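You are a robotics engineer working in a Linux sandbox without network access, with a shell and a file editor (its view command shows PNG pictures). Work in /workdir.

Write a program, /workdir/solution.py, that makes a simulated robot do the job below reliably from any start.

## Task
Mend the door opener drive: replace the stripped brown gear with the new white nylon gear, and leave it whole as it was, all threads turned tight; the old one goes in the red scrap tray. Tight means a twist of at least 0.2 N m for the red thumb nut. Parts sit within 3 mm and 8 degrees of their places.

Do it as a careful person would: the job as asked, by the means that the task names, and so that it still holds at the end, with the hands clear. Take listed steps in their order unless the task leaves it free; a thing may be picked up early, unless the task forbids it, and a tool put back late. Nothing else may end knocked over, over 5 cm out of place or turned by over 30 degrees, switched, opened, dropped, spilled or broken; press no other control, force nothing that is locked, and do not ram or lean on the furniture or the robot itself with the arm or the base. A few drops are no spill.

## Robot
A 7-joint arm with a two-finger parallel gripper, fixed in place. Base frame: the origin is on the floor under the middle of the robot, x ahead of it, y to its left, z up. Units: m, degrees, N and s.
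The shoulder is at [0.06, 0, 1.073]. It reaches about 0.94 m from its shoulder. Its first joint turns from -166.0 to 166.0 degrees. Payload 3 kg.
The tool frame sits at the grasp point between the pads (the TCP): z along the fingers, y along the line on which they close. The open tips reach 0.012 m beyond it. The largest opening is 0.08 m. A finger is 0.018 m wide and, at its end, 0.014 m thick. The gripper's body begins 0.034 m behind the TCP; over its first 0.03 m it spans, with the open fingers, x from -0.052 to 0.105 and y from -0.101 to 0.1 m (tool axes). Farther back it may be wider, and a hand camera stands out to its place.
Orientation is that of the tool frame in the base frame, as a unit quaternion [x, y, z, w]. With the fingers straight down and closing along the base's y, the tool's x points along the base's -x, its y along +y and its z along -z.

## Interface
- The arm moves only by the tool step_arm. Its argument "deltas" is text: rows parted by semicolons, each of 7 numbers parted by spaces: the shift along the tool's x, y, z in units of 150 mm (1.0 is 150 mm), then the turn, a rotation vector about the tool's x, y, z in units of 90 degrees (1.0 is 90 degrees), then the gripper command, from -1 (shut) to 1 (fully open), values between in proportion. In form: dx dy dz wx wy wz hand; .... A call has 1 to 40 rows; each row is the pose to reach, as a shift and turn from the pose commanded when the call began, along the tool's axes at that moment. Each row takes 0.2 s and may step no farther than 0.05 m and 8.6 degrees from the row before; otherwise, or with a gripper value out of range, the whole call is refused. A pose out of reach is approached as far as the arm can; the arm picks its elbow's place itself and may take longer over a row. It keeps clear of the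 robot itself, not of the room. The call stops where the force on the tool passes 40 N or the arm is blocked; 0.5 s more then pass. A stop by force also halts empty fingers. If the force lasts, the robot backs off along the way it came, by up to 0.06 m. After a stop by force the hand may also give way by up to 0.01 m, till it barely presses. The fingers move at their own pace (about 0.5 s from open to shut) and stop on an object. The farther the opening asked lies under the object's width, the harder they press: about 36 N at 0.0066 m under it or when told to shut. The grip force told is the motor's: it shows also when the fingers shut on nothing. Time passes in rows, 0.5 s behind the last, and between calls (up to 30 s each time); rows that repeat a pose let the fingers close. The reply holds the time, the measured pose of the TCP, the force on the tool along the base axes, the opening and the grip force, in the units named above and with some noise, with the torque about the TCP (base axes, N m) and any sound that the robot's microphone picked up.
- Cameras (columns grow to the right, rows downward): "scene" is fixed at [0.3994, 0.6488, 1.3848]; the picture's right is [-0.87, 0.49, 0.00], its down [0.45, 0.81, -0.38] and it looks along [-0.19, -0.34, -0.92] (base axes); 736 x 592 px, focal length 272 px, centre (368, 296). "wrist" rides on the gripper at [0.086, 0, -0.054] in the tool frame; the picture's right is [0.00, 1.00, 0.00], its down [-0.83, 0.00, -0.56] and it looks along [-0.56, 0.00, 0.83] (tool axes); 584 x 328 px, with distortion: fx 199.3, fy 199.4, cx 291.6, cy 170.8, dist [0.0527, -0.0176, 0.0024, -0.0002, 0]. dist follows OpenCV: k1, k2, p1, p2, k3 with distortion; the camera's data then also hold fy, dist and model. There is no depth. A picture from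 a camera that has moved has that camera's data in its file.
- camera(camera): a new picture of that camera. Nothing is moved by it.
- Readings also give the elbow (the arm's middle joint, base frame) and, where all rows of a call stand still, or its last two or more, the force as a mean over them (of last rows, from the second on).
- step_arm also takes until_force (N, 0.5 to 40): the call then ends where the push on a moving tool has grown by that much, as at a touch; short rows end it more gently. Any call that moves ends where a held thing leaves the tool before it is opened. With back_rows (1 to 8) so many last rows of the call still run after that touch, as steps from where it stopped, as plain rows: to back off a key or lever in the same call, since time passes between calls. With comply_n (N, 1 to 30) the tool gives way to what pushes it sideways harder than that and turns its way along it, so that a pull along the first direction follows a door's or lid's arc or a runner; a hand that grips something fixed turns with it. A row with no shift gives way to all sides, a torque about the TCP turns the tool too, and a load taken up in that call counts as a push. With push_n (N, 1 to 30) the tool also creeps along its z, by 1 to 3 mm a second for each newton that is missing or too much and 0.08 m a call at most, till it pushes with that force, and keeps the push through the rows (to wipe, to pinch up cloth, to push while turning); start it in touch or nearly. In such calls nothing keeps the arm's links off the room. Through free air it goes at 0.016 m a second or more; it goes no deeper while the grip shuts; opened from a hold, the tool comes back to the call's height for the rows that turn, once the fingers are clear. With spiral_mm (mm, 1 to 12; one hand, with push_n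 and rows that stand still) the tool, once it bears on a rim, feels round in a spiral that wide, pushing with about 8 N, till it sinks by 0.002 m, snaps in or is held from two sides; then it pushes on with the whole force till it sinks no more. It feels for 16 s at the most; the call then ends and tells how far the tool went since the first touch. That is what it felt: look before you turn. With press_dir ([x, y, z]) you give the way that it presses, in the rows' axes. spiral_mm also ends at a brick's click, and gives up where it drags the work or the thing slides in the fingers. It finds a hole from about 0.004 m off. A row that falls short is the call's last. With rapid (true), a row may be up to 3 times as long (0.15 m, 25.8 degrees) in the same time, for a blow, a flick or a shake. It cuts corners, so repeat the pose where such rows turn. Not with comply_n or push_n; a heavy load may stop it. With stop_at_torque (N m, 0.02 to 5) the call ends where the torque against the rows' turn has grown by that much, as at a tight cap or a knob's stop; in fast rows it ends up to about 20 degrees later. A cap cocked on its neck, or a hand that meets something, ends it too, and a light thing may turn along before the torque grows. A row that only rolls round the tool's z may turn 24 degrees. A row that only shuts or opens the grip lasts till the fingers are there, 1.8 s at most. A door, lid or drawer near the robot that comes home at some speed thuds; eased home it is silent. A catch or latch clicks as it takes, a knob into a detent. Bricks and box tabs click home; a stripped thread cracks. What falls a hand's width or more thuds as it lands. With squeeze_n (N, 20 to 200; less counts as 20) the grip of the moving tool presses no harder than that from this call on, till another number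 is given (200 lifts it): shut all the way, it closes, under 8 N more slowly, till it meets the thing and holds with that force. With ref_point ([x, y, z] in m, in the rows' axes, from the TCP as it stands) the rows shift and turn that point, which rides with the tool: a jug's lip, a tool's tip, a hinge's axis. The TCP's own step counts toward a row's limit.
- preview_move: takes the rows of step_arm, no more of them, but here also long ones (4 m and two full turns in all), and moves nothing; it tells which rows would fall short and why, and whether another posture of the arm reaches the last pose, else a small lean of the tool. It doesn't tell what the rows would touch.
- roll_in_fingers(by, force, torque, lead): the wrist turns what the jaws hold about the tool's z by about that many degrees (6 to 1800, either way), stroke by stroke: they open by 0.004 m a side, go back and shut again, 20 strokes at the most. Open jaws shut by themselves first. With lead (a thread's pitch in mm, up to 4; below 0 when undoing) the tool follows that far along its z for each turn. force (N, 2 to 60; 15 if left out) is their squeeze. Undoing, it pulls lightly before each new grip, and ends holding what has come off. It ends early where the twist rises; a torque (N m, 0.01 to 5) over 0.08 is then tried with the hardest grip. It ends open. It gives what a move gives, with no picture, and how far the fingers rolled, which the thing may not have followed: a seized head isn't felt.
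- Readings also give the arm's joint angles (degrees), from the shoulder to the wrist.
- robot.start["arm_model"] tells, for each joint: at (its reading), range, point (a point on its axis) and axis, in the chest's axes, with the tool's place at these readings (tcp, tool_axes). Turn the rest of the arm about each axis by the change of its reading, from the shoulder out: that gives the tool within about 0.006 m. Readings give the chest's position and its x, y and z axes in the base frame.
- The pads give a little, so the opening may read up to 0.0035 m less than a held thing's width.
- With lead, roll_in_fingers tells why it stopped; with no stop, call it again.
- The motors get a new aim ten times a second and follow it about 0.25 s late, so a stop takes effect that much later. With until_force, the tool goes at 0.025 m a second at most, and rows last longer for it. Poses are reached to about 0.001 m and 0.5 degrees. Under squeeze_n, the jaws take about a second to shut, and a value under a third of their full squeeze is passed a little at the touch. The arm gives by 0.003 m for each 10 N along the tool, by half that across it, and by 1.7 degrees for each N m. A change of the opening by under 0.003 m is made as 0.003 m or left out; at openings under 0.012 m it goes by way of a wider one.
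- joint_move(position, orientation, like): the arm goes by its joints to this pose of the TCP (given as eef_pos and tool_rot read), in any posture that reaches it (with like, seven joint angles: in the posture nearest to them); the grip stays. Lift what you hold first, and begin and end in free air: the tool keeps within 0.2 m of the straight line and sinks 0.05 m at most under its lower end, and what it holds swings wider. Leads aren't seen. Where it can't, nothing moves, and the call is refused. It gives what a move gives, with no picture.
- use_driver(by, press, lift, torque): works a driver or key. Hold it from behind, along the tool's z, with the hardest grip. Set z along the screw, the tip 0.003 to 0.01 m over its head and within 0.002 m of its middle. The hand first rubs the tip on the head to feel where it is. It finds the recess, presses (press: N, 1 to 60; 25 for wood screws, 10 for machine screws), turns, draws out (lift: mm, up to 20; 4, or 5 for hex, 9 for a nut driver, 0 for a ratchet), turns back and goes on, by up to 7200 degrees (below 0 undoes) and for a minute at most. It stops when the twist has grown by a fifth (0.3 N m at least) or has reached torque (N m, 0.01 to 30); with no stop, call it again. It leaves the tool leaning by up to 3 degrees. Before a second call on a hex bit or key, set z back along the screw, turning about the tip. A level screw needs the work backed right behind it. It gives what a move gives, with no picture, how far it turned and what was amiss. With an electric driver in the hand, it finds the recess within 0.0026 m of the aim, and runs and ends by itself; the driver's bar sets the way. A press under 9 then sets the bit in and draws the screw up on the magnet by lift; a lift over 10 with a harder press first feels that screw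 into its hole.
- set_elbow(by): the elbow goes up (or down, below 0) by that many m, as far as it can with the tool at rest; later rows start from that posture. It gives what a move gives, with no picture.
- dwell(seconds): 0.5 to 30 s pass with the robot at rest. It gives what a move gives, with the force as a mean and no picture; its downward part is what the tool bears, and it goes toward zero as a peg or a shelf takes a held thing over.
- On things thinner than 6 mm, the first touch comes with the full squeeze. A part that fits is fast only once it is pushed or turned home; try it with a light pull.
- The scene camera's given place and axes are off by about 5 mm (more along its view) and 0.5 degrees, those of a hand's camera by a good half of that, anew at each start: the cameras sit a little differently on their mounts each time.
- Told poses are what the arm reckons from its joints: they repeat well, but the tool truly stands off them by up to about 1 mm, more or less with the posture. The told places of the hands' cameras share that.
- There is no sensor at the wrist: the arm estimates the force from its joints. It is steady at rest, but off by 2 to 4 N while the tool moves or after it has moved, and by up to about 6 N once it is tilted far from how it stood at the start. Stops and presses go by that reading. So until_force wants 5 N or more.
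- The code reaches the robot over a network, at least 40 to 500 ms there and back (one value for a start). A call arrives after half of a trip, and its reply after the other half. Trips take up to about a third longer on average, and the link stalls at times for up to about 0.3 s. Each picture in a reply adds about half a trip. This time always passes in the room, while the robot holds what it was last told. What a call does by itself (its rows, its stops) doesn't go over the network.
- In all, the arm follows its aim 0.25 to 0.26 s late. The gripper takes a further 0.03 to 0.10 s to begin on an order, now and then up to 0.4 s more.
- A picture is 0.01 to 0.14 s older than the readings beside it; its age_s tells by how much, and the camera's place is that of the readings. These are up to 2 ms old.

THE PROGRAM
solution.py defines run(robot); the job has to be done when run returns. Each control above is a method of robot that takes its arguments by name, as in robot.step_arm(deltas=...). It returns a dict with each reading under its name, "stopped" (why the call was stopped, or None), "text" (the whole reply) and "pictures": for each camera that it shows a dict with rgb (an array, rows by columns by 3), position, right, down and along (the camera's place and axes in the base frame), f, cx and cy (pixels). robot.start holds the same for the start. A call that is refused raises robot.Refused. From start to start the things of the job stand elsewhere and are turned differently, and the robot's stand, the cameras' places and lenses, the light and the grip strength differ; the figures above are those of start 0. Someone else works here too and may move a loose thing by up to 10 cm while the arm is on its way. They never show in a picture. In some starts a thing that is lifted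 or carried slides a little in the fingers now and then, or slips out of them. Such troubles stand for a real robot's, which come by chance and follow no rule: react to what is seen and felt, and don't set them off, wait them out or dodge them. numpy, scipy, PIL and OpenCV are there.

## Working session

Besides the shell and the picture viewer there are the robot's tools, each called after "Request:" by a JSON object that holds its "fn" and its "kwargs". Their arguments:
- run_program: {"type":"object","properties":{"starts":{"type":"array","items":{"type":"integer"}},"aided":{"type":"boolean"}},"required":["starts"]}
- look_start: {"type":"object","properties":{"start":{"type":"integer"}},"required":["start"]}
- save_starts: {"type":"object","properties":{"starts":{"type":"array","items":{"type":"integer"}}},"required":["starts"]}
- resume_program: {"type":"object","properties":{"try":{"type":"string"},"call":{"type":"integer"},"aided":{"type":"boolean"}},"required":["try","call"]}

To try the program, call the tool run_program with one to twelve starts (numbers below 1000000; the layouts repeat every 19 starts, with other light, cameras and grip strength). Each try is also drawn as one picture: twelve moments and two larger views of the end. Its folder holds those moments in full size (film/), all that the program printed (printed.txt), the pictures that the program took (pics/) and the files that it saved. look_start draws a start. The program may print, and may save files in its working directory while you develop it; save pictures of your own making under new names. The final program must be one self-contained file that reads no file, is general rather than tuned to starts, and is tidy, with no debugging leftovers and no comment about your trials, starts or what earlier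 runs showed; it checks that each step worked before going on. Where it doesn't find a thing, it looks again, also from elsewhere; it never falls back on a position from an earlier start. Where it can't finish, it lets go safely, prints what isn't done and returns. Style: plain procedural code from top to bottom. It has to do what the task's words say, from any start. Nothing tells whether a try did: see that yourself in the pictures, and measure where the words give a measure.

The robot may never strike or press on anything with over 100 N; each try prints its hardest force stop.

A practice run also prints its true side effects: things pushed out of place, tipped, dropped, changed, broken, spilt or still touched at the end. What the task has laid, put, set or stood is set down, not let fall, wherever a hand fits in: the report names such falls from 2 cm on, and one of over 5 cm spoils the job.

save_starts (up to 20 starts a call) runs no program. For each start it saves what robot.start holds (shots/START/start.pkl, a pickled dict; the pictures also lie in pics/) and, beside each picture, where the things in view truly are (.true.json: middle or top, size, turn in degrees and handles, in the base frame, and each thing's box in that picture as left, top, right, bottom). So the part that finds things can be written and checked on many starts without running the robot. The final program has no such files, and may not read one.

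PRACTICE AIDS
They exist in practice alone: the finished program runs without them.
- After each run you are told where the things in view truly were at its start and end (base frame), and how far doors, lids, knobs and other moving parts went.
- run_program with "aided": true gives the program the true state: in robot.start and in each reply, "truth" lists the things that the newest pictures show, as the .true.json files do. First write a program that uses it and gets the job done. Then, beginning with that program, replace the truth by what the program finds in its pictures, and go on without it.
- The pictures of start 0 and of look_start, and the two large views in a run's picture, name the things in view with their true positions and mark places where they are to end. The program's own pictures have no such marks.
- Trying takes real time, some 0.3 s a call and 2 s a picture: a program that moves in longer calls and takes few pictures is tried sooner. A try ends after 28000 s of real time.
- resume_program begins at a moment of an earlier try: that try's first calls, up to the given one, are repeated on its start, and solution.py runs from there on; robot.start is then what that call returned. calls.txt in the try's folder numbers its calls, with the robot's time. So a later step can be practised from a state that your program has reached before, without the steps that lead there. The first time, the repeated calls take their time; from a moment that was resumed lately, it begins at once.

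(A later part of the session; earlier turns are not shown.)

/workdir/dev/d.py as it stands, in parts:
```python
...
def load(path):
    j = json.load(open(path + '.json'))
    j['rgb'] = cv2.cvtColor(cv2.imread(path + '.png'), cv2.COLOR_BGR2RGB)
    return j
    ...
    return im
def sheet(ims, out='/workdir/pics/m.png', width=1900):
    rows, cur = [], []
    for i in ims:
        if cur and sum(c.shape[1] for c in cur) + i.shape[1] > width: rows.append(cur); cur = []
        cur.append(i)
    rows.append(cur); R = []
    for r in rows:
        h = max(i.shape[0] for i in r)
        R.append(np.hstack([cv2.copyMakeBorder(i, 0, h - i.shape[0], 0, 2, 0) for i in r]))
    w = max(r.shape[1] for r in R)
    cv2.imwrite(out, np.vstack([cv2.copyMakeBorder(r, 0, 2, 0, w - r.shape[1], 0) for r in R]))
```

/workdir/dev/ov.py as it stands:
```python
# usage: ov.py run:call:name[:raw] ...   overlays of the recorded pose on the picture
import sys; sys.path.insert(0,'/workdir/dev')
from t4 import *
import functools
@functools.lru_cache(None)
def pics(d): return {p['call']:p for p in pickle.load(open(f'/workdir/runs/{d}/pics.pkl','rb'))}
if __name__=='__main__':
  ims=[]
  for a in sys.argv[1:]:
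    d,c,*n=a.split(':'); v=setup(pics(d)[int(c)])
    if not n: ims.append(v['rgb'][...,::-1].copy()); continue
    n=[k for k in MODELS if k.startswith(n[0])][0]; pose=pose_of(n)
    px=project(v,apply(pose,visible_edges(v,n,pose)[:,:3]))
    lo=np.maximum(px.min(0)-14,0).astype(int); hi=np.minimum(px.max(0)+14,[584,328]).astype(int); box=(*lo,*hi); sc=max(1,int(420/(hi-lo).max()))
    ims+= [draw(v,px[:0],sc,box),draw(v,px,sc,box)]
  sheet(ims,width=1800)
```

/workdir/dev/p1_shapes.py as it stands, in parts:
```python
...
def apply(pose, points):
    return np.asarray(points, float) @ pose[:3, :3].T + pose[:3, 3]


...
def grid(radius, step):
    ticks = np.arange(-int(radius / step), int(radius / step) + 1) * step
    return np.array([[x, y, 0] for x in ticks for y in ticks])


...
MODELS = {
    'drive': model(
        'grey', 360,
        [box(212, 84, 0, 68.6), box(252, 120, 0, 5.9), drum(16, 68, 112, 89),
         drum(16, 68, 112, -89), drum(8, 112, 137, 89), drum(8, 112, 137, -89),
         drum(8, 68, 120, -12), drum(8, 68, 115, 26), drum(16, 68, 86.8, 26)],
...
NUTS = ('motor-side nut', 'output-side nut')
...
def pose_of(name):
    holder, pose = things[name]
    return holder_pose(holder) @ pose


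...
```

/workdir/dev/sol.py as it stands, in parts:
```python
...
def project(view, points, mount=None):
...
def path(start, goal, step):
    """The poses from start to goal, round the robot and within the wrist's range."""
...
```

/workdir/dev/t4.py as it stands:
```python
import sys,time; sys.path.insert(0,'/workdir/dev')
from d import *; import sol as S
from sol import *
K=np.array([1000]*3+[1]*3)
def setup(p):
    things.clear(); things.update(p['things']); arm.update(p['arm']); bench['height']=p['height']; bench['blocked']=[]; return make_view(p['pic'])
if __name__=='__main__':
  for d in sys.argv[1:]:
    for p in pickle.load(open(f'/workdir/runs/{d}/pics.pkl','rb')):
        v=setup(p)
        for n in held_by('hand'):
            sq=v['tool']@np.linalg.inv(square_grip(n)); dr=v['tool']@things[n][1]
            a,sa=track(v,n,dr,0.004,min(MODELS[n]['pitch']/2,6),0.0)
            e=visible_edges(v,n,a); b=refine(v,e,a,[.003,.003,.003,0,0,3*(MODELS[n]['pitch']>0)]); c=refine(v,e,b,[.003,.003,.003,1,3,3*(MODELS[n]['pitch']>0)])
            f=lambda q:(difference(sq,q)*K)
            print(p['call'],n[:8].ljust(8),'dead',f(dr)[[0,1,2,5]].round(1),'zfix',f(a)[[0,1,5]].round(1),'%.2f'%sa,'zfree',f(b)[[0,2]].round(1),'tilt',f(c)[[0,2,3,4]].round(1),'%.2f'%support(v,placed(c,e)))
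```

Request:
{"fn": "run_program", "kwargs": {"starts": [35,32,30,16], "aided": true}}

```text
start 35: the program ran to its end; ended at 1130 s after 314 calls; force stops 0; side effects: none; picture: runs/021_start35/film.png
truly, at the start (base frame, m): white nylon gear middle [0.883, 0.266, 0.754], turned 113.0 degrees; output gear middle [0.651, 0.334, 0.854], turned -59.0 degrees; gear bridge middle [0.637, 0.356, 0.858], turned -59.0 degrees; red thumb nut middle [0.591, 0.433, 0.873], turned -59.0 degrees; red thumb nut middle [0.683, 0.28, 0.873], turned -59.0 degrees; drive sprocket middle [0.651, 0.334, 0.879], turned -59.0 degrees; stripped brown gear middle [0.631, 0.367, 0.826], turned -59.0 degrees; scrap tray top [0.461, 0.533, 0.744], turned -81.0 degrees; red scrap tray middle [0.461, 0.533, 0.755], turned -81.0 degrees
truly, at the end (base frame, m): white nylon gear middle [0.63, 0.366, 0.826], turned -132.0 degrees; output gear middle [0.65, 0.333, 0.854], turned -57.0 degrees; gear bridge middle [0.637, 0.356, 0.858], turned -59.0 degrees; red thumb nut middle [0.591, 0.432, 0.873], turned -176.0 degrees; red thumb nut middle [0.682, 0.279, 0.873], turned 164.0 degrees; drive sprocket middle [0.65, 0.333, 0.879], turned -56.0 degrees; stripped brown gear middle [0.466, 0.513, 0.758], turned -75.0 degrees; scrap tray top [0.461, 0.533, 0.744], turned -81.0 degrees; motor pinion middle [0.611, 0.398, 0.819], turned to 0.0 degrees (shut 0.0, open 360.0); door opener drive middle [0.636, 0.356, 0.809], turned -59.0 degrees
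truly, parts that move: motor pinion turns from 0 (shut) to 360 (open) degrees: 0 at the start, 0 to 0 on the way, 0 at the end
The drive is mended and the old gear is in the scrap tray.

start 32: the program ran to its end; ended at 863 s after 311 calls; force stops 0; side effects: none; picture: runs/021_start32/film.png
truly, at the start (base frame, m): white nylon gear middle [0.906, 0.138, 0.754], turned -31.0 degrees; output gear middle [0.667, 0.292, 0.854], turned -56.0 degrees; gear bridge middle [0.652, 0.313, 0.858], turned -56.0 degrees; red thumb nut middle [0.602, 0.387, 0.873], turned -56.0 degrees; red thumb nut middle [0.702, 0.24, 0.873], turned -56.0 degrees; drive sprocket middle [0.667, 0.291, 0.879], turned -56.0 degrees; stripped brown gear middle [0.645, 0.323, 0.826], turned -56.0 degrees; scrap tray top [0.515, 0.551, 0.744], turned -54.0 degrees
truly, at the end (base frame, m): white nylon gear middle [0.646, 0.323, 0.826], turned 52.0 degrees; output gear middle [0.667, 0.292, 0.854], turned -56.0 degrees; gear bridge middle [0.508, 0.213, 0.758], turned -52.0 degrees; thrust collar middle [0.646, 0.323, 0.846], turned -55.0 degrees; red thumb nut middle [0.502, 0.418, 0.749], turned 139.0 degrees; red thumb nut middle [0.743, 0.163, 0.749], turned -107.0 degrees; drive sprocket middle [0.578, 0.222, 0.749], turned -47.0 degrees; stripped brown gear middle [0.526, 0.554, 0.758], turned -78.0 degrees; scrap tray top [0.515, 0.551, 0.744], turned -54.0 degrees; motor pinion middle [0.624, 0.354, 0.819], turned to 0.0 degrees (shut 0.0, open 360.0); door opener drive middle [0.652, 0.313, 0.809], turned -56.0 degrees
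truly, parts that move: motor pinion turns from 0 (shut) to 360 (open) degrees: 0 at the start, 0 to 0 on the way, 0 at the end
Trying again: the white gear slipped.
Trying again: the bridge slipped.
Trying again: the fingers met something over the bridge.
Trying again: the fingers met something over the bridge.
Trying again: the fingers met something over the bridge.
Trying again: the fingers met something over the bridge.
Trying again: the fingers met something over the bridge.
Trying again: the fingers met something over the bridge.
Trying again: the fingers met something over the bridge.
Stopped: the bridge could not be brought to the drive.
Not done: bridge to the drive, output-side nut to the drive, motor-side nut to the drive, sprocket to the drive.

start 30: the program ran to its end; ended at 1102 s after 316 calls; force stops 0; side effects: none; picture: runs/021_start30/film.png
truly, at the start (base frame, m): white nylon gear middle [0.641, 0.442, 0.754], turned 159.0 degrees; output gear middle [0.467, 0.539, 0.854], turned -39.0 degrees; gear bridge middle [0.446, 0.555, 0.858], turned -39.0 degrees; red thumb nut middle [0.377, 0.61, 0.873], turned -39.0 degrees; red thumb nut middle [0.516, 0.5, 0.873], turned -39.0 degrees; drive sprocket middle [0.467, 0.539, 0.879], turned -39.0 degrees; stripped brown gear middle [0.437, 0.563, 0.826], turned -39.0 degrees; scrap tray top [0.225, 0.689, 0.744], turned -28.0 degrees; motor pinion middle [0.407, 0.586, 0.819], turned to 0.0 degrees (shut 0.0, open 360.0); door opener drive middle [0.446, 0.555, 0.809], turned -39.0 degrees
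truly, at the end (base frame, m): white nylon gear middle [0.436, 0.562, 0.826], turned -147.0 degrees; output gear middle [0.466, 0.538, 0.854], turned -39.0 degrees; gear bridge middle [0.446, 0.554, 0.858], turned -39.0 degrees; red thumb nut middle [0.377, 0.61, 0.873], turned -130.0 degrees; red thumb nut middle [0.515, 0.498, 0.873], turned -173.0 degrees; drive sprocket middle [0.466, 0.537, 0.879], turned -35.0 degrees; stripped brown gear middle [0.229, 0.697, 0.758], turned -52.0 degrees; scrap tray top [0.225, 0.689, 0.744], turned -28.0 degrees; motor pinion middle [0.407, 0.585, 0.819], turned to 0.0 degrees (shut 0.0, open 360.0); door opener drive middle [0.446, 0.554, 0.809], turned -39.0 degrees
truly, parts that move: motor pinion turns from 0 (shut) to 360 (open) degrees: 0 at the start, 0 to 0 on the way, 0 at the end
Trying again: the bridge slid in the fingers.
The drive is mended and the old gear is in the scrap tray.

start 16: the program ran to its end; ended at 1200 s after 329 calls; force stops 0; side effects: none; picture: runs/021_start16/film.png
truly, at the start (base frame, m): white nylon gear middle [0.883, 0.266, 0.754], turned 113.0 degrees; output gear middle [0.651, 0.334, 0.854], turned -59.0 degrees; gear bridge middle [0.638, 0.356, 0.858], turned -59.0 degrees; red thumb nut middle [0.592, 0.432, 0.873], turned -59.0 degrees; red thumb nut middle [0.684, 0.28, 0.873], turned -59.0 degrees; drive sprocket middle [0.651, 0.334, 0.879], turned -59.0 degrees; stripped brown gear middle [0.631, 0.366, 0.826], turned -59.0 degrees; scrap tray top [0.461, 0.533, 0.744], turned -81.0 degrees; motor pinion middle [0.612, 0.399, 0.819], turned to 0.0 degrees (shut 0.0, open 360.0)
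truly, at the end (base frame, m): white nylon gear middle [0.631, 0.366, 0.826], turned 157.0 degrees; output gear middle [0.65, 0.333, 0.854], turned -59.0 degrees; gear bridge middle [0.637, 0.356, 0.858], turned -59.0 degrees; red thumb nut middle [0.591, 0.432, 0.873], turned 2.0 degrees; red thumb nut middle [0.683, 0.279, 0.873], turned 166.0 degrees; drive sprocket middle [0.65, 0.333, 0.879], turned -54.0 degrees; stripped brown gear middle [0.467, 0.513, 0.758], turned -76.0 degrees; scrap tray top [0.461, 0.533, 0.744], turned -81.0 degrees; motor pinion middle [0.611, 0.399, 0.819], turned to 0.0 degrees (shut 0.0, open 360.0); door opener drive middle [0.637, 0.356, 0.809], turned -59.0 degrees
truly, parts that move: motor pinion turns from 0 (shut) to 360 (open) degrees: 0 at the start, 0 to 0 on the way, 0 at the end
Trying again: the motor-side nut slipped.
Trying again: the bridge slid in the fingers.
The drive is mended and the old gear is in the scrap tray.
```

```bash
cd /workdir; python3 dev/mis.py 021_start32 021_start30 021_start16; grep -B3 -A8 "mishap the bridge slipped" runs/021_start32/log.txt | sed 's/  */ /g' | cut -c1-180; grep -B1 -A3 "in hand bridge" runs/021_start30/log.txt runs/021_start16/log.txt -h | grep -v Trying| sed 's/  */ /g' | cut -c1-150; grep -h "set down bridge" runs/021_start{30,16}/log.txt
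```

```text
021_start32 166 the white gear slipped | 5s after grip tcp h 84 pic 171 [277  91  14] tilt 0
021_start32 253 the bridge slipped | 4s after grip tcp h 169 pic 258 [   1 -176   18] tilt 90
021_start32 260 the fingers met something over the bridge | 6s after grip tcp h 48 pic 266 [   1 -176   18] tilt 90
021_start30 220 the bridge slid in the fingers | 6s after grip tcp h None pic 231 [  13 -181    7] tilt 0
021_start16 48 the motor-side nut slipped | 10s after grip tcp h 135 pic 53 [-103 -107   10] tilt 0 ; [ 89   0 134] tilt 0
021_start16 234 the bridge slid in the fingers | 7s after grip tcp h None pic 245 [ -29 -192    7] tilt 0
 [757 #251] in hand bridge [ 0.49 0.08 -0. 0. 0. -0.02] edges 0.89
 [761 #253] reply (5, {}) z 909.3 F [-0.2, 0.5, -0.8] T [-0.03, 0.03, -0.04] open 30.8 g 0.10 ['heard: thud', 'stopped in row 5: the held thing left the tool; the commanded pose is
Trying again: the bridge slipped.
 [761 #253] mishap the bridge slipped
 [762 #254] reply (1, {}) z 909.1 F [-0.1, 0.3, -0.6] T [0.0, 0.04, 0.02] open 44.8 g 0.10 []
 [765 #256] reply (1, {}) z 909.1 F [-0.1, 0.4, -0.6] T [-0.01, 0.04, 0.01] open 51.8 g 0.00 []
 [766 #258] inspect bridge bench [ 0.25 -15.03 0.02 -0. -0. 3.32] edges 0.27
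 [766 #258] truth bridge [-18. -14.6 -0.5 -0.4] tilt 90 edges 0.27
 [771 #260] reply (12, {'until_force': 8}) z 788.3 F [-1.7, 0.7, 1.5] T [0.06, -0.22, -0.2] open 51.8 g 0.00 ["stopped in row 12: the force on the tool changed by as much as was as
Trying again: the fingers met something over the bridge.
 [771 #260] mishap the fingers met something over the bridge
 [772 #261] reply (1, {}) z 788.2 F [-1.4, 0.7, 0.1] T [0.01, -0.2, -0.23] open 65.8 g 0.00 []
 [662 #214] reply (1, {}) z 752.7 F [1.7, -0.5, -2.1] T [0.11, 0.28, 0.11] open 36.0 g 17.30 []
 [662 #215] in hand bridge [ 0.53 -0.09 0. -0. -0. -0.27] edges 0.87
 [668 #220] in hand bridge [ 5.16 -0.12 0. 0. -0. -1.62] edges 0.45
 [668 #220] mishap the bridge slid in the fingers
 [677 #225] reply (13, {'until_force': 8}) z 766.3 F [0.6, 0.5, -2.9] T [0.24, 0.25, 0.03] open 36.0 g 16.80 []
--
 [691 #234] reply (1, {}) z 752.6 F [1.0, -1.0, 0.1] T [0.2, 0.28, -0.13] open 36.0 g 17.10 []
 [691 #235] in hand bridge [ 0.23 -0.08 0. -0. -0. -0.21] edges 0.92
 [698 #240] in hand bridge [ 0.37 -0.09 0. 0. -0. -0.26] edges 0.80
 [705 #243] reply (22, {'until_force': 20}) z 864.8 F [0.3, -2.7, 11.9] T [0.18, 0.42, 0.1] open 35.7 g 41.50 []
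 [705 #243] slide on bridge high by 0.86 off [ 0.08 -0.42]
 [707 #244] reply (1, {}) z 864.9 F [1.1, 0.6, -0.5] T [0.15, 0.42, 0.09] open 51.9 g 0.00 []
--
 [746 #228] reply (1, {}) z 752.7 F [-0.4, 0.6, 0.4] T [0.02, -0.01, 0.02] open 35.7 g 23.80 []
 [746 #229] in hand bridge [ 0.3 0.05 -0. 0. 0. -0.01] edges 0.94
 [753 #234] in hand bridge [ 3.58 0.19 -0. 0. -0. 0.55] edges 0.62
 [753 #234] mishap the bridge slid in the fingers
 [763 #239] reply (13, {'until_force': 8}) z 767.0 F [1.0, 0.4, -2.4] T [-0.02, 0.09, 0.08] open 35.7 g 23.30 []
--
 [778 #248] reply (1, {}) z 752.5 F [0.3, 1.0, 0.4] T [0.03, 0.1, -0.03] open 35.7 g 23.60 []
 [778 #249] in hand bridge [-0.07 0.08 -0. 0. 0. -0.01] edges 0.94
 [785 #254] in hand bridge [-0.02 0.06 -0. 0. 0. -0.06] edges 0.88
 [793 #257] reply (23, {'until_force': 20}) z 864.6 F [-2.9, -1.1, 12.7] T [-0.16, -0.14, -0.08] open 35.7 g 45.70 []
 [793 #257] slide on bridge high by 0.27 off [0.04 0.35]
 [795 #258] reply (1, {}) z 864.7 F [-0.3, 1.0, 1.0] T [-0.11, -0.12, -0.11] open 51.7 g 0.00 []
  [463 #88] set down bridge True high by -0.20
  [680 #226] set down bridge True high by 5.15
  [504 #87] set down bridge True high by 0.60
  [766 #240] set down bridge True high by 3.64
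```

```bash
cd /workdir && cat > dev/x/col.py <<'EOF'
import sys; sys.path.insert(0,'/workdir/dev')
from ov import *
import collections,glob,os
import matplotlib; matplotlib.use('Agg'); import matplotlib.pyplot as plt
R=collections.defaultdict(list)
def chans(view):
    logs = np.log(cv2.GaussianBlur(np.float32(view['rgb']), (0, 0), 0.8) + 8)
    red, blue, light = logs[..., 0] - logs[..., 1], logs[..., 2] - logs[..., 1], logs[..., 1]
    wood = (red - blue > 0.35) & (red < 0.5)
    return np.dstack([c - np.median(c[wood]) for c in (red, blue, light)])
for d in sorted(glob.glob('/workdir/runs/02[01]_*')+glob.glob('/workdir/runs/018_*')):
    P=pickle.load(open(d+'/pics.pkl','rb'))
    for p in P[4::2]:
        v=setup(p); C=chans(v); cam=v['camera'][:3,3]
        lab=np.zeros(v['free'].shape,np.uint8); names=[]
        items=[(n,i,apply(pose_of(n),h)) for n in things for i,h in enumerate(MODELS[n]['hulls'])]
        for n,i,h in sorted(items,key=lambda t:t[2][:,2].max()):
            if apply(np.linalg.inv(v['camera']),h)[:,2].min()<0.03 and n!='drive' and n!='leaflet': continue
            names.append(('nut' if n in NUTS else n)+(str(i) if n=='output gear' or n=='drive' and i<1 else ''))
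            cv2.fillConvexPoly(lab,cv2.convexHull(np.int32(np.clip(project(v,h),-3000,3000))),len(names))
        for k,n in enumerate(['rest']+names):
            m=(cv2.erode(np.uint8(lab==k),np.ones((5,5)))>0)&(v['free']>0)
            if m.sum()>30: x=C[m]; R[n].append(x[np.random.randint(0,len(x),25)])
fig,ax=plt.subplots(4,7,figsize=(18,10))
for j,n in enumerate(['rest','drive0','sprocket','output gear0','output gear2','pinion','bridge','white gear','brown gear','collar','nut','tray','leaflet','output gear3']):
    x=np.vstack(R[n]); a=ax[2*(j//7),j%7]; b=ax[2*(j//7)+1,j%7]
    a.plot(x[:,1]-x[:,0],x[:,2],',',alpha=.5); a.set_title(n); a.set_xlim(-1,1.6); a.set_ylim(-1.5,1); a.grid(); 
    b.plot(x[:,1],x[:,0],',',alpha=.5); b.set_xlim(-.8,.9); b.set_ylim(-.7,1); b.grid()
plt.tight_layout(); plt.savefig('/workdir/pics/m.png',dpi=95)
EOF
python3 dev/x/col.py 2>&1 | tail -3
```

```text
    import matplotlib; matplotlib.use('Agg'); import matplotlib.pyplot as plt
    ^^^^^^^^^^^^^^^^^
ModuleNotFoundError: No module named 'matplotlib'
```

View /workdir/pics/m.png

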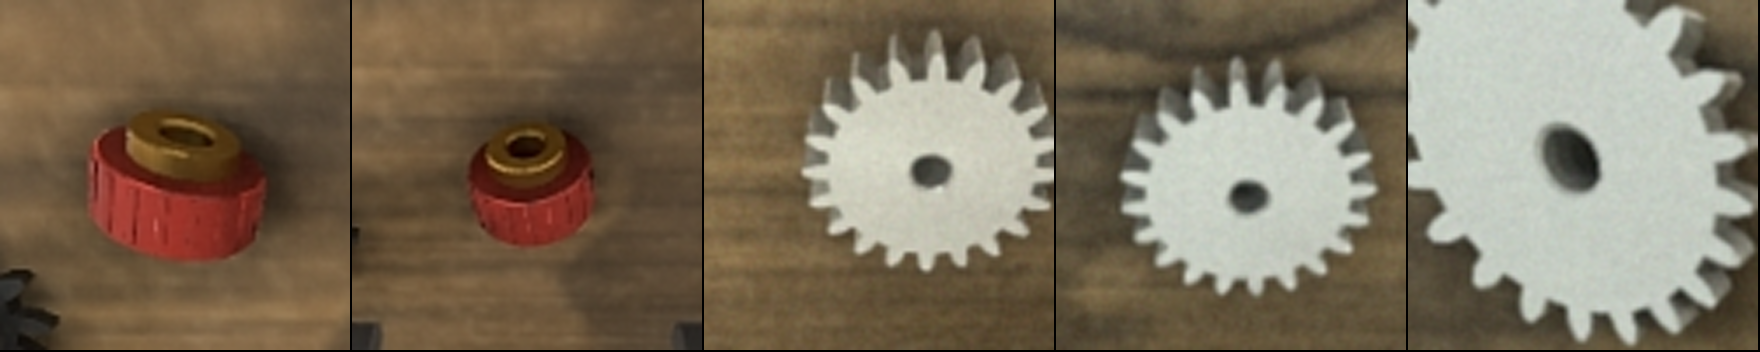

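```bash
cd /workdir; wc -l dev/p*.py; cat dev/p1_shapes.py
```

```text
  310 dev/p1_shapes.py
  228 dev/p2_vision.py
  245 dev/p3_motion.py
  380 dev/p4_job.py
   53 dev/p9_debug.py
   44 dev/parts.py
   30 dev/parts2.py
 1290 total
"""Replaces the stripped gear of the door opener drive.

Every thing has a small model of solids and edges. The edges are fitted to the hand camera's
pictures to find and check the things, and the solids keep the hand clear of them.
"""
import contextlib
import functools
import itertools

import cv2
import numpy as np
from scipy.spatial.transform import Rotation

MM = 0.001
SHOULDER = np.array([0.06, 0.0, 1.073])
BENCH_HEIGHT = 0.74     # for the first search; then it is measured at the drive
CAMERA_IN_TOOL = np.array([[0, -0.82709, -0.56207, 0.0867], [1, 0, 0, -0.00035],
                           [0, -0.56207, 0.82709, -0.0537], [0, 0, 0, 1]])
FOREARM_RADIUS = 0.062
THREAD_PITCH = 1.25     # mm
NUT_TORQUE = 0.32       # N m
SQUEEZE = 0.0035        # how far under a part's width the jaws are set to carry it
TRAY_FLOOR = 0.004
SEEN = 0.22             # the least support from a picture's edges for a thing to count as seen
LEANS = (0, -10, -18, -23, -26, -29, 10, 18, 23, 28, 33, 37, 41)

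arm = {}        # the latest readings, the opening asked for, and the camera's true mounting
things = {}     # name: (holder, pose in the holder's frame); held by bench, drive, tray or hand
bench = {}      # its height, and a picture of all of it


# Poses

def frame(x, y, z, yaw=0.0):
    return motion([x, y, z, 0, 0, yaw])


def motion(six):
    """The pose for a shift and a rotation vector in degrees."""
    pose = np.eye(4)
    pose[:3, :3] = Rotation.from_rotvec(six[3:], degrees=True).as_matrix()
    pose[:3, 3] = six[:3]
    return pose


def difference(a, b):
    """The shift and rotation vector that lead from pose a to pose b, in a's axes."""
    step = np.linalg.inv(a) @ b
    return np.r_[step[:3, 3], Rotation.from_matrix(step[:3, :3]).as_rotvec(degrees=True)]


def apply(pose, points):
    return np.asarray(points, float) @ pose[:3, :3].T + pose[:3, 3]


def yaw_of(pose):
    return np.degrees(np.arctan2(pose[1, 0], pose[0, 0]))


def wrap(angle, period=360.0):
    return (angle + period / 2) % period - period / 2


def azimuth(point):
    return np.degrees(np.arctan2(point[1] - SHOULDER[1], point[0] - SHOULDER[0]))


def raised(pose, height):
    return frame(0, 0, height) @ pose


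def turned(pose, yaw):
    """The pose turned about the vertical through its own origin."""
    return frame(*pose[:3, 3], yaw) @ frame(*-pose[:3, 3]) @ pose


def tool_pose(point, yaw, lean=0.0):
    """Fingers down and the camera's side toward yaw; a lean tips the fingers that way."""
    return frame(*point, yaw) @ motion([0, 0, 0, 0, -lean, 0]) @ np.diag([1.0, -1, -1, 1])


def grid(radius, step):
    ticks = np.arange(-int(radius / step), int(radius / step) + 1) * step
    return np.array([[x, y, 0] for x in ticks for y in ticks])


# Models, in mm. An edge is a row of points, each with its direction.

def line(start, end, spacing=3.0):
    start, end = np.array(start, float), np.array(end, float)
    length = np.linalg.norm(end - start)
    count = int(np.ceil(length / spacing))
    return [[*(start + (end - start) * (i + 0.5) / count) * MM, *(end - start) / length]
            for i in range(count)]


def loop(corners, z, spacing=3.0):
    return [row for a, b in zip(corners, corners[1:] + corners[:1])
            for row in line([*a, z], [*b, z], spacing)]


def circle(diameter, z, x=0.0):
    turns = np.linspace(0, 2 * np.pi, max(16, int(1.5 * diameter)), endpoint=False)
    return [[(x + diameter / 2 * np.cos(a)) * MM, diameter / 2 * np.sin(a) * MM, z * MM,
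             -np.sin(a), np.cos(a), 0] for a in turns]


def rectangle(length, width, z, corner=0.0, spacing=3.0):
    corners = [[sx * (length / 2 - corner) + corner * np.cos(a),
                sy * (width / 2 - corner) + corner * np.sin(a)]
               for k, (sx, sy) in enumerate([(1, 1), (-1, 1), (-1, -1), (1, -1)])
               for a in np.radians(90 * k + np.linspace(0, 90, 7 if corner else 1))]
    return loop(corners, z, spacing)


def teeth(count, root, tip, z, phase=0.0, foot=2.15, head=1.0):
    corners = [[radius * np.cos(a) - side * np.sin(a), radius * np.sin(a) + side * np.cos(a)]
               for a in np.radians(phase + np.arange(count) * 360 / count)
               for radius, side in ((root, -foot), (tip, -head), (tip, head), (root, foot))]
    return loop(corners, z, 4.0)


def box(length, width, low, high, x=0.0, corner=0.0):
    return np.array([x, length / 2, width / 2, corner, low, high]) * MM


def drum(diameter, low, high, x=0.0):
    return box(diameter, diameter, low, high, x, diameter / 2)


def solid_points(solid):
    """Points round the bottom and the top of a solid, and the middle of its bottom."""
    x, a, b, corner, low, high = solid / MM
    rows = [row for z in (low, high) for row in rectangle(2 * a + 0.1, 2 * b + 0.1, z, corner, 10)]
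    return np.array([row[:3] for row in rows] + [[0, 0, low * MM]]) + [x * MM, 0, 0]


def model(colour, pitch, solids, edges, **handling):
    """pitch is the turn after which the thing looks the same, 0 if it is round."""
    return dict(colour=colour, pitch=pitch, solids=np.array(solids), edges=np.array(edges),
                hulls=[solid_points(solid) for solid in solids], **handling)


def gear_model(colour):
    return model(colour, 36, [drum(54, 0, 12), drum(29, 12, 28.3)],
                 teeth(20, 22.2, 27.6, 12, 9) + teeth(10, 9.5, 14.8, 28.3) + circle(8.2, 28.3),
                 seat=(-12, 72), grip=28, width=27.6, jaws=44, turn=-36, free=54)


def nut_model(x):
    return model('red', 0, [drum(27.5, 0, 18)], circle(27.5, 18) + circle(8.4, 18),
                 seat=(x, 124), grip=15, width=26.5, jaws=42, turn=-90, free=20, rest=7.5)


# Handling: seat (along the drive, up), grip height, width when held, jaws' opening beside the
# part, the tool's turn against the drive, the lift that frees the part from its pins, and the
# height at which it comes to rest before it is screwed or pressed home.
MODELS = {
    'drive': model(
        'grey', 360,
        [box(212, 84, 0, 68.6), box(252, 120, 0, 5.9), drum(16, 68, 112, 89),
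         drum(16, 68, 112, -89), drum(8, 112, 137, 89), drum(8, 112, 137, -89),
         drum(8, 68, 120, -12), drum(8, 68, 115, 26), drum(16, 68, 86.8, 26)],
        rectangle(211.6, 83.9, 68.6) + circle(8, 120, -12) + circle(8, 115, 26)
        + circle(8, 137, 88.7) + circle(8, 137, -88.7) + circle(16, 86.8, 26)
        + [row for row in rectangle(251.6, 119.6, 5.9) if abs(row[0]) > 0.108]),
    'pinion': model(
        'grey', 36, [drum(29, 0, 13)], teeth(10, 9.7, 14.9, 13) + circle(8, 15),
        seat=(-50, 72), grip=30, jaws=44, turn=-90),
    'brown gear': gear_model('brown'),
    'white gear': gear_model('white'),
    'collar': model(
        'brass', 0, [drum(18, 0, 10.7)], circle(18, 10.7) + circle(8.8, 10.7) + circle(18, 0.5),
        seat=(-12, 100.3), grip=14.2, width=16.8, jaws=34, turn=-36, free=26),
    'output gear': model(
        'grey', 18,
        [drum(54, 0, 12.3), drum(23.4, 12, 23), drum(17.7, 23, 42), drum(12, 42, 53)],
        teeth(20, 21.9, 27.2, 12.3, 9) + circle(23.4, 23) + circle(17.7, 42) + circle(12.1, 53),
        seat=(26, 87), grip=39, width=17.2, jaws=36, turn=0, free=35),
    'bridge': model(
        'grey', 360, [box(208, 36, 0, 12.3, corner=12)],
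        rectangle(207.9, 36.1, 12.3, 12) + circle(8.5, 12.3, -12) + circle(18.5, 12.3, 26)
        + circle(9, 12.3, 89) + circle(9, 12.3, -89),
        seat=(0, 112), grip=13.3, width=35.8, jaws=52, turn=0, free=35),
    'motor-side nut': nut_model(-89),
    'output-side nut': nut_model(89),
    'sprocket': model(
        'grey', 360 / 11, [drum(43, 0, 3.7), drum(24, 3, 18)],
        teeth(11, 14.8, 21.8, 3.7, 0, 3.5, 1.4) + teeth(11, 14.8, 21.8, 0.3, 0, 3.5, 1.4)
        + circle(24, 18) + circle(12.1, 18),
        seat=(26, 130), grip=18.5, width=22.9, jaws=40, turn=-90, free=22, rest=2),
    'tray': model(
        'red', 180, [box(128, 98, 0, 29, corner=6)],
        rectangle(128.4, 97.7, 29, 6.5) + rectangle(128.4, 98.4, 1, 6.5),
        hollow=np.array([box(122, 92, 4, 99, corner=3)]), grip=90, jaws=80),
    'leaflet': model(
        'white', 360, [box(420, 324, -3, 0)], rectangle(420, 324, 0, spacing=8.0)),
}
NUTS = ('motor-side nut', 'output-side nut')
LEAFLET_STANCE = motion([0, 0, 0.133, 55, 0, 0])
COVERING = ('sprocket', *NUTS, 'bridge', 'output gear', 'collar')      # from the top down
GEARS = ('brown gear', 'white gear')


def pad_edges(opening):
    """The edges of the two finger pads, in the tool's frame."""
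    rows = []
    for side in (1, -1):
        y = side * opening / MM / 2
        rows += line([7.4, y + side * 10.1, -3], [7.4, y + side * 10.1, 9], 1.5)
        rows += line([5.4, y + side * 8.45, -4.85], [-7, y + side * 8.45, -4.85], 1.5)
        rows += line([7.4, y + side * 1.5, 10.95], [7.4, y + side * 9, 10.95], 1.5)
        rows += line([-9, y + side * 1.5, -4.85], [-9, y + side * 7.5, -4.85], 1.5)
    return np.array(rows)


def finger_sections(opening, side):
    """The corners of three cross sections of a finger, from its tip up, in the tool's frame."""
    sections = ((12, 8.5, 0, 14), (-5, 9, 0, 15), (-34, 11, 8, 36))
    return np.array([[[sx * x, side * (opening / MM / 2 + y), z] for sx in (1, -1) for y in ys]
                     for z, x, *ys in sections]) * MM


@functools.lru_cache
def hand_points(opening):
    """Points on the fingers, the hand's body, its camera and the wrist, in the tool's frame."""
    points = []
    for side in (1, -1):
        tip, pad, root = finger_sections(opening, side)
        for section in [tip, (tip + pad) / 2, *np.linspace(pad, root, 5)]:
            points += [*section, *(section + section[[1, 3, 0, 2]]) / 2]
    for z, step in ((-0.034, 0.01), (-0.08, 0.02)):
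        points += [[x, y, z] for x in np.arange(-0.03, 0.031, step)
                   for y in np.arange(-0.1, 0.101, step)]
        points += [[x, y, z] for x in np.r_[-0.052, 0.045:0.106:step]
                   for y in np.arange(-0.04, 0.041, step)]
    points += [[0.06 * np.cos(a), 0.06 * np.sin(a), z]
               for a in np.arange(12) * np.pi / 6 for z in (-0.12, -0.16, -0.2)]
    return np.array(points)


def wrist(tool):
    """The middle of the wrist for a pose of the tool, and its axis across the forearm."""
    flange = tool[:3, 3] - 0.2065 * tool[:3, 2]
    across = np.cross(flange - SHOULDER, tool[:3, 2])
    across /= np.linalg.norm(across)
    return flange - 0.088 * np.cross(tool[:3, 2], across), across


def solid_distance(solids, points):
    x, a, b, corner, low, high = solids.T
    px, py, pz = (points[..., axis, None] for axis in range(3))
    dx, dy = np.abs(px - x) - a + corner, np.abs(py) - b + corner
    side = np.hypot(np.maximum(dx, 0), np.maximum(dy, 0)) + np.minimum(np.maximum(dx, dy), 0)
    side, dz = side - corner, np.maximum(low - pz, pz - high)
    outside = np.hypot(np.maximum(side, 0), np.maximum(dz, 0))
    return (outside + np.minimum(np.maximum(side, dz), 0)).min(-1)


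def distance(name, pose, points):
    """The signed distance from each point to a thing."""
    shape, local = MODELS[name], apply(np.linalg.inv(pose), points)
    outer = solid_distance(shape['solids'], local)
    return np.maximum(outer, -solid_distance(shape['hollow'], local)) if 'hollow' in shape else outer


# Where things are

def holder_pose(holder):
    if holder == 'bench':
        return np.eye(4)
    return arm['pose'] if holder == 'hand' else pose_of(holder)


def pose_of(name):
    holder, pose = things[name]
    return holder_pose(holder) @ pose


def record(name, holder, pose):
    things[name] = (holder, np.linalg.inv(holder_pose(holder)) @ pose)


def held_by(holder):
    return [name for name in things if things[name][0] == holder]


def others(name):
    """The things at rest, but for this one."""
    return [other for other in things if other != name and things[other][0] != 'hand']


def seat_pose(name, turn=0.0):
    along, height = MODELS[name]['seat']
    return pose_of('drive') @ frame(along * MM, 0, height * MM, turn)


def record_drive(pose):
    """Notes the drive as it is found, with all its parts on."""
    record('drive', 'bench', pose)
    for name in ('pinion', 'brown gear', *COVERING):
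        record(name, 'drive', seat_pose(name))


def front_yaw():
    """The direction square to the drive that points to the robot's side."""
    drive = pose_of('drive')
    inward = azimuth(drive[:3, 3]) + 180
    return inward + wrap(yaw_of(drive) - 90 - inward, 180)
```

```bash
cd /workdir; cat dev/p2_vision.py
```

```text
# Seeing

def make_view(picture):
    axes = np.column_stack([picture['right'], picture['down'], picture['along']])
    camera = frame(*picture['position'])
    camera[:3, :3] = Rotation.from_matrix(axes).as_matrix()
    view = dict(picture, camera=camera, tool=camera @ np.linalg.inv(CAMERA_IN_TOOL))
    view['soft'] = cv2.GaussianBlur(np.sqrt(np.float32(picture['rgb']) + 10), (0, 0), 0.7)

    # Edge strength with its direction as a doubled angle, so that dark and bright sides count alike
    gx, gy = (cv2.Sobel(view['soft'], cv2.CV_32F, *order) / 8 for order in ((1, 0), (0, 1)))
    xx, yy, xy = (gx * gx).sum(2), (gy * gy).sum(2), (gx * gy).sum(2)
    field = np.dstack([xx - yy, 2 * xy]) / (xx + yy + 0.06)[..., None]
    view['field'] = cv2.GaussianBlur(field, (0, 0), 0.8)

    free = np.ones(field.shape[:2], np.float32)
    for side in (1, -1):
        sections = project(view, apply(view['tool'], finger_sections(arm['opening'], side)))
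        blank_out(free, sections[:2])
        blank_out(free, sections[1:])
    view['free'] = cv2.erode(free, np.ones((7, 7)), borderValue=0)
    return view


def blank_out(mask, pixels):
    corners = np.int32(np.clip(pixels.reshape(-1, 2), -3000, 3000).round())
    cv2.fillConvexPoly(mask, cv2.convexHull(corners), 0)


def project(view, points, mount=None):
    camera = view['camera'] @ (arm['mount'] if mount is None else mount)
    local = apply(np.linalg.inv(camera), points)
    depth = np.maximum(local[..., 2], 1e-3)
    x, y = local[..., 0] / depth, local[..., 1] / depth
    k1, k2, p1, p2, k3 = view['dist']
    r2 = np.minimum(x * x + y * y, 3.5)
    gain = 1 + r2 * (k1 + r2 * (k2 + r2 * k3))
    column = view['f'] * (x * gain + 2 * p1 * x * y + p2 * (r2 + 2 * x * x)) + view['cx']
    row = view['fy'] * (y * gain + 2 * p2 * x * y + p1 * (r2 + 2 * y * y)) + view['cy']
    return np.stack([column, row], -1)


def sample(image, pixels):
    places = np.float32(pixels).reshape(-1, pixels.shape[-2], 2)
    values = cv2.remap(image, places, None, cv2.INTER_LINEAR)
    return values.reshape(pixels.shape[:-1] + image.shape[2:])


def placed(pose, edges):
    return np.hstack([apply(pose, edges[:, :3]), edges[:, 3:] @ pose[:3, :3].T])


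def edge_pixels(view, edges, shifts=0.0):
    """The pixels of edge points, and the unit normals there."""
    pixels = project(view, edges[:, :3] + shifts)
    along = project(view, edges[:, :3] + shifts + 1e-4 * edges[:, 3:]) - pixels
    along /= np.linalg.norm(along, axis=-1, keepdims=True) + 1e-12
    return pixels, np.stack([along[..., 1], -along[..., 0]], -1)


def support(view, edges, shifts=0.0):
    """How well the picture shows these edges: about 0 for not at all, and 1 at best."""
    pixels, normals = edge_pixels(view, edges, shifts)
    field, nx, ny = sample(view['field'], pixels), normals[..., 0], normals[..., 1]
    return (field[..., 0] * (nx * nx - ny * ny) + field[..., 1] * 2 * nx * ny).mean(-1)


def edge_offsets(view, pixels, normals, reach):
    """How many pixels along each normal the picture's edge lies, and a weight for each."""
    steps = np.arange(-reach - 1, reach + 1.01, 0.5)
    profile = sample(view['soft'], pixels[:, None] + normals[:, None] * steps[:, None])
    slope = np.linalg.norm(profile[:, 2:] - profile[:, :-2], axis=2)
    left, middle, right = slope[:, :-2], slope[:, 1:-1], slope[:, 2:]
    peaks = np.where((middle >= left) & (middle > right), middle, 0)
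    nearness = np.exp(-0.5 * (steps[2:-2] / reach) ** 2)
    best = np.arange(len(pixels)), (np.sqrt(peaks) * nearness).argmax(1)
    bend = np.maximum(2 * middle[best] - left[best] - right[best], 1e-6)
    offsets = steps[2:-2][best[1]] + np.clip(0.25 * (right[best] - left[best]) / bend, -0.5, 0.5)
    return offsets, np.minimum(peaks[best] / 0.8, 1) / np.sqrt(1 + (4 * offsets / reach) ** 2)


def visible_edges(view, name, pose):
    """The edges of a thing at this pose that nothing hides, in its own frame."""
    scene = {other: pose_of(other) for other in others(name)}
    scene.update({other: view['tool'] @ things[other][1] for other in held_by('hand')})
    scene[name] = pose
    edges = MODELS[name]['edges']
    if name == 'drive':
        for other in held_by('drive'):
            scene[other] = pose @ things[other][1]
            if other == 'bridge' or other in NUTS:
                edges = np.vstack([edges, placed(things[other][1], MODELS[other]['edges'])])
    points = apply(pose, edges[:, :3])
    seen = sample(view['free'], project(view, points)) > 0.99
    rays = (view['camera'] @ arm['mount'])[:3, 3] - points
    lengths = np.linalg.norm(rays, axis=1, keepdims=True)
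    steps = np.minimum(np.r_[0.002:0.02:0.002, 0.02:0.25:0.004] / lengths, 1)
    paths = points[:, None] + rays[:, None] * steps[..., None]
    for other, other_pose in scene.items():
        seen[seen] = distance(other, other_pose, paths[seen]).min(1) > 0.0001
    return edges[seen]


def refine(view, edges, pose, freedom, calibrate=False):
    """Fits a pose to the picture's edges; to calibrate, also the camera's mounting."""
    mount, pads = arm['mount'], placed(view['tool'], pad_edges(arm['opening']))[:99 * calibrate]
    spread = np.r_[freedom, np.array([0.003] * 3 + [0.35] * 3) * calibrate] + 1e-9
    change = np.zeros(12)
    for reach in (3, 2, 2, 1.5, 1.5, 1.5):
        current = np.vstack([placed(pose @ motion(change[:6]), edges), pads])
        pixels, normals = edge_pixels(view, current)
        offsets, weights = edge_offsets(view, pixels, normals, reach)
        columns = []
        for trial in change + 1e-3 * np.diag(spread):
            points = np.vstack([apply(pose @ motion(trial[:6]), edges[:, :3]), pads[:, :3]])
            moved = project(view, points, mount @ motion(trial[6:])) - pixels
            columns.append(1e3 * (moved * normals).sum(1) * weights)
        slopes = np.array(columns)
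        change += spread * np.linalg.solve(slopes @ slopes.T + np.eye(12),
                                           slopes @ (offsets * weights) - change / spread)
        arm['mount'] = mount @ motion(change[6:]) if calibrate else mount
    return pose @ motion(change[:6])


def track(view, name, guess, radius, turn=None, rise=0.0007):
    """The pose of a thing within radius and turn of a guess, and the picture's support for it.

    With no radius, the thing is taken to be on a pin, and is looked for up to rise higher.
    """
    edges = visible_edges(view, name, guess)
    if len(edges) < 12:
        return guess, 0.0
    pitch = MODELS[name]['pitch']
    turn = (pitch / 2 if pitch < 90 else 3.0) if turn is None else turn
    step = max(np.linalg.norm(guess[:3, 3] - view['camera'][:3, 3]) / view['f'], radius / 14)
    size = np.linalg.norm(edges[:, :2], axis=1).max()
    yaws = np.linspace(-turn, turn, 2 * int(np.ceil(np.radians(turn) * size / step)) + 1)
    shifts = grid(radius, step) if radius else np.outer(np.arange(-0.002, rise, step), [0, 0, 1])
    poses, few = [turned(guess, yaw) for yaw in yaws], edges[::1 + len(edges) // 120]
    scores = np.array([support(view, placed(pose, few), shifts[:, None]) for pose in poses])
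    which, where = np.unravel_index(scores.argmax(), scores.shape)
    pose = frame(*shifts[where]) @ poses[which]
    edges = visible_edges(view, name, pose)
    if len(edges) < 12:
        return guess, 0.0
    play = 0.003 if radius else 0.0001
    pose = refine(view, edges, pose, [play, play, min(rise, 0.003), 0, 0, 3.0 * (pitch > 0)])
    return pose, support(view, placed(pose, edges))


def colour_map(view, colour):
    """How much each pixel has of a colour, from 0 to 1, judged against the bench's wood."""
    logs = np.log(cv2.GaussianBlur(np.float32(view['rgb']), (0, 0), 0.8) + 8)
    red, blue, light = logs[..., 0] - logs[..., 1], logs[..., 2] - logs[..., 1], logs[..., 1]
    wood = (red - blue > 0.35) & (red < 0.5)
    if wood.any():
        red, blue, light = (channel - np.median(channel[wood]) for channel in (red, blue, light))
    relief = cv2.GaussianBlur(np.linalg.norm(view['field'], axis=2), (0, 0), 2)
    grey = blue - red - 0.33
    amount = {'red': red - 0.4, 'grey': grey, 'white': np.minimum(grey, light + 0.1),
              'brass': -blue - 0.2, 'brown': np.minimum(relief - 0.35, -grey),
              'wood': np.minimum(0.4 - red, 0.07 - grey)}[colour]
    return np.clip(0.5 + 4 * amount, 0, 1) * view['free']


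def patches(view, name, guess, radius, turn, least):
    """Poses near a guess where a thing's colour fills its outline, each with how well it does."""
    _, a, b, corner, _, top = MODELS[name]['solids'][0] / MM
    step, rim = max(min(b / 3, 10) * MM, radius / 80), min(b / 2.5, 12)
    inner, outer = (np.array(rectangle(2 * (a + d), 2 * (b + d), top, 0.9 * (b + d) * (corner == b),
                                       max(a, 36) / 6))[:, :3] for d in (-rim, 1.5 * rim))
    yaws = np.arange(-turn, turn, np.degrees(step / (a * MM))) if a > b else [0.0]
    poses, shifts = [turned(guess, yaw) for yaw in yaws], grid(radius, step)
    unknown = np.ones_like(view['free'])
    for other in others(name):
        for hull in MODELS[other]['hulls']:
            blank_out(unknown, project(view, apply(pose_of(other), hull)))
    tint = colour_map(view, MODELS[name]['colour']) * unknown
    clutter = np.maximum(tint, 0.6 * (1 - colour_map(view, 'wood')))
    inside, outside = (tint - 0.5) * view['free'], (0.5 - clutter) * view['free'] * unknown
    scores = np.array([sample(inside, project(view, apply(pose, inner) + shifts[:, None])).mean(1)
                       + sample(outside, project(view, apply(pose, outer) + shifts[:, None])).mean(1)
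                       for pose in poses])
    found = []
    while len(found) < 4 and scores.max() > least:
        which, where = np.unravel_index(scores.argmax(), scores.shape)
        found.append((frame(*shifts[where]) @ poses[which], scores.max()))
        scores[:, np.linalg.norm(shifts - shifts[where], axis=1) < 1.5 * b * MM] = -1
    return found


def hunt(view, name, guess, radius, turn=90, least=0.35):
    """Where a thing may be on the bench, likeliest first, by its colour and then by its edges."""
    found = []
    for patch, fill in patches(view, name, guess, radius, turn, least):
        pose, score = track(view, name, patch, 0.015, 6 if MODELS[name]['pitch'] > 90 else None)
        debug('hunt', name, pose[:2, 3], 'fill %.2f edges %.2f' % (fill, score))  #D
        found.append((fill + score, pose if score > 0.25 else patch))
    return [pose for _, pose in sorted(found, key=lambda entry: -entry[0])]


def spot_drive(view):
    """Finds the drive by its two red nuts and then by its edges. False if it is not in view."""
    along, height = np.array(MODELS[NUTS[1]]['seat']) * MM
    guess = frame(*view['tool'][:2, 3], bench['height'] + height)
    nuts = [pose[:3, 3] for pose, _ in patches(view, NUTS[0], guess, 0.45, 0, 0.35)]
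    for a, b in itertools.combinations(nuts, 2):
        if abs(np.linalg.norm(b - a) - 2 * along) < 0.015:
            yaw = np.degrees(np.arctan2(b[1] - a[1], b[0] - a[0]))
            record_drive(frame(*(a + b)[:2] / 2, bench['height'], yaw))
            pose, score = track(view, 'drive', pose_of('drive'), 0.01)
            debug('drive?', pose[:2, 3], 'edges %.2f' % score)  #D
            if score > 0.3:
                record_drive(pose)
                return True
            things.clear()
    return False


def align_camera(view):
    """Corrects the camera's place on its mount from where it sees the finger pads."""
    pads, axes = placed(view['tool'], pad_edges(arm['opening'])), view['camera'][:3, :3]
    shifts = np.vstack([grid(0.01, 0.0005) + [0, 0, z] for z in np.arange(-0.01, 0.011, 0.002)])
    arm['mount'] = frame(*shifts[support(view, pads, -(shifts @ axes.T)[:, None]).argmax()])
    refine(view, np.empty((0, 6)), np.eye(4), np.zeros(6), calibrate=True)
    return support(view, pads)
```

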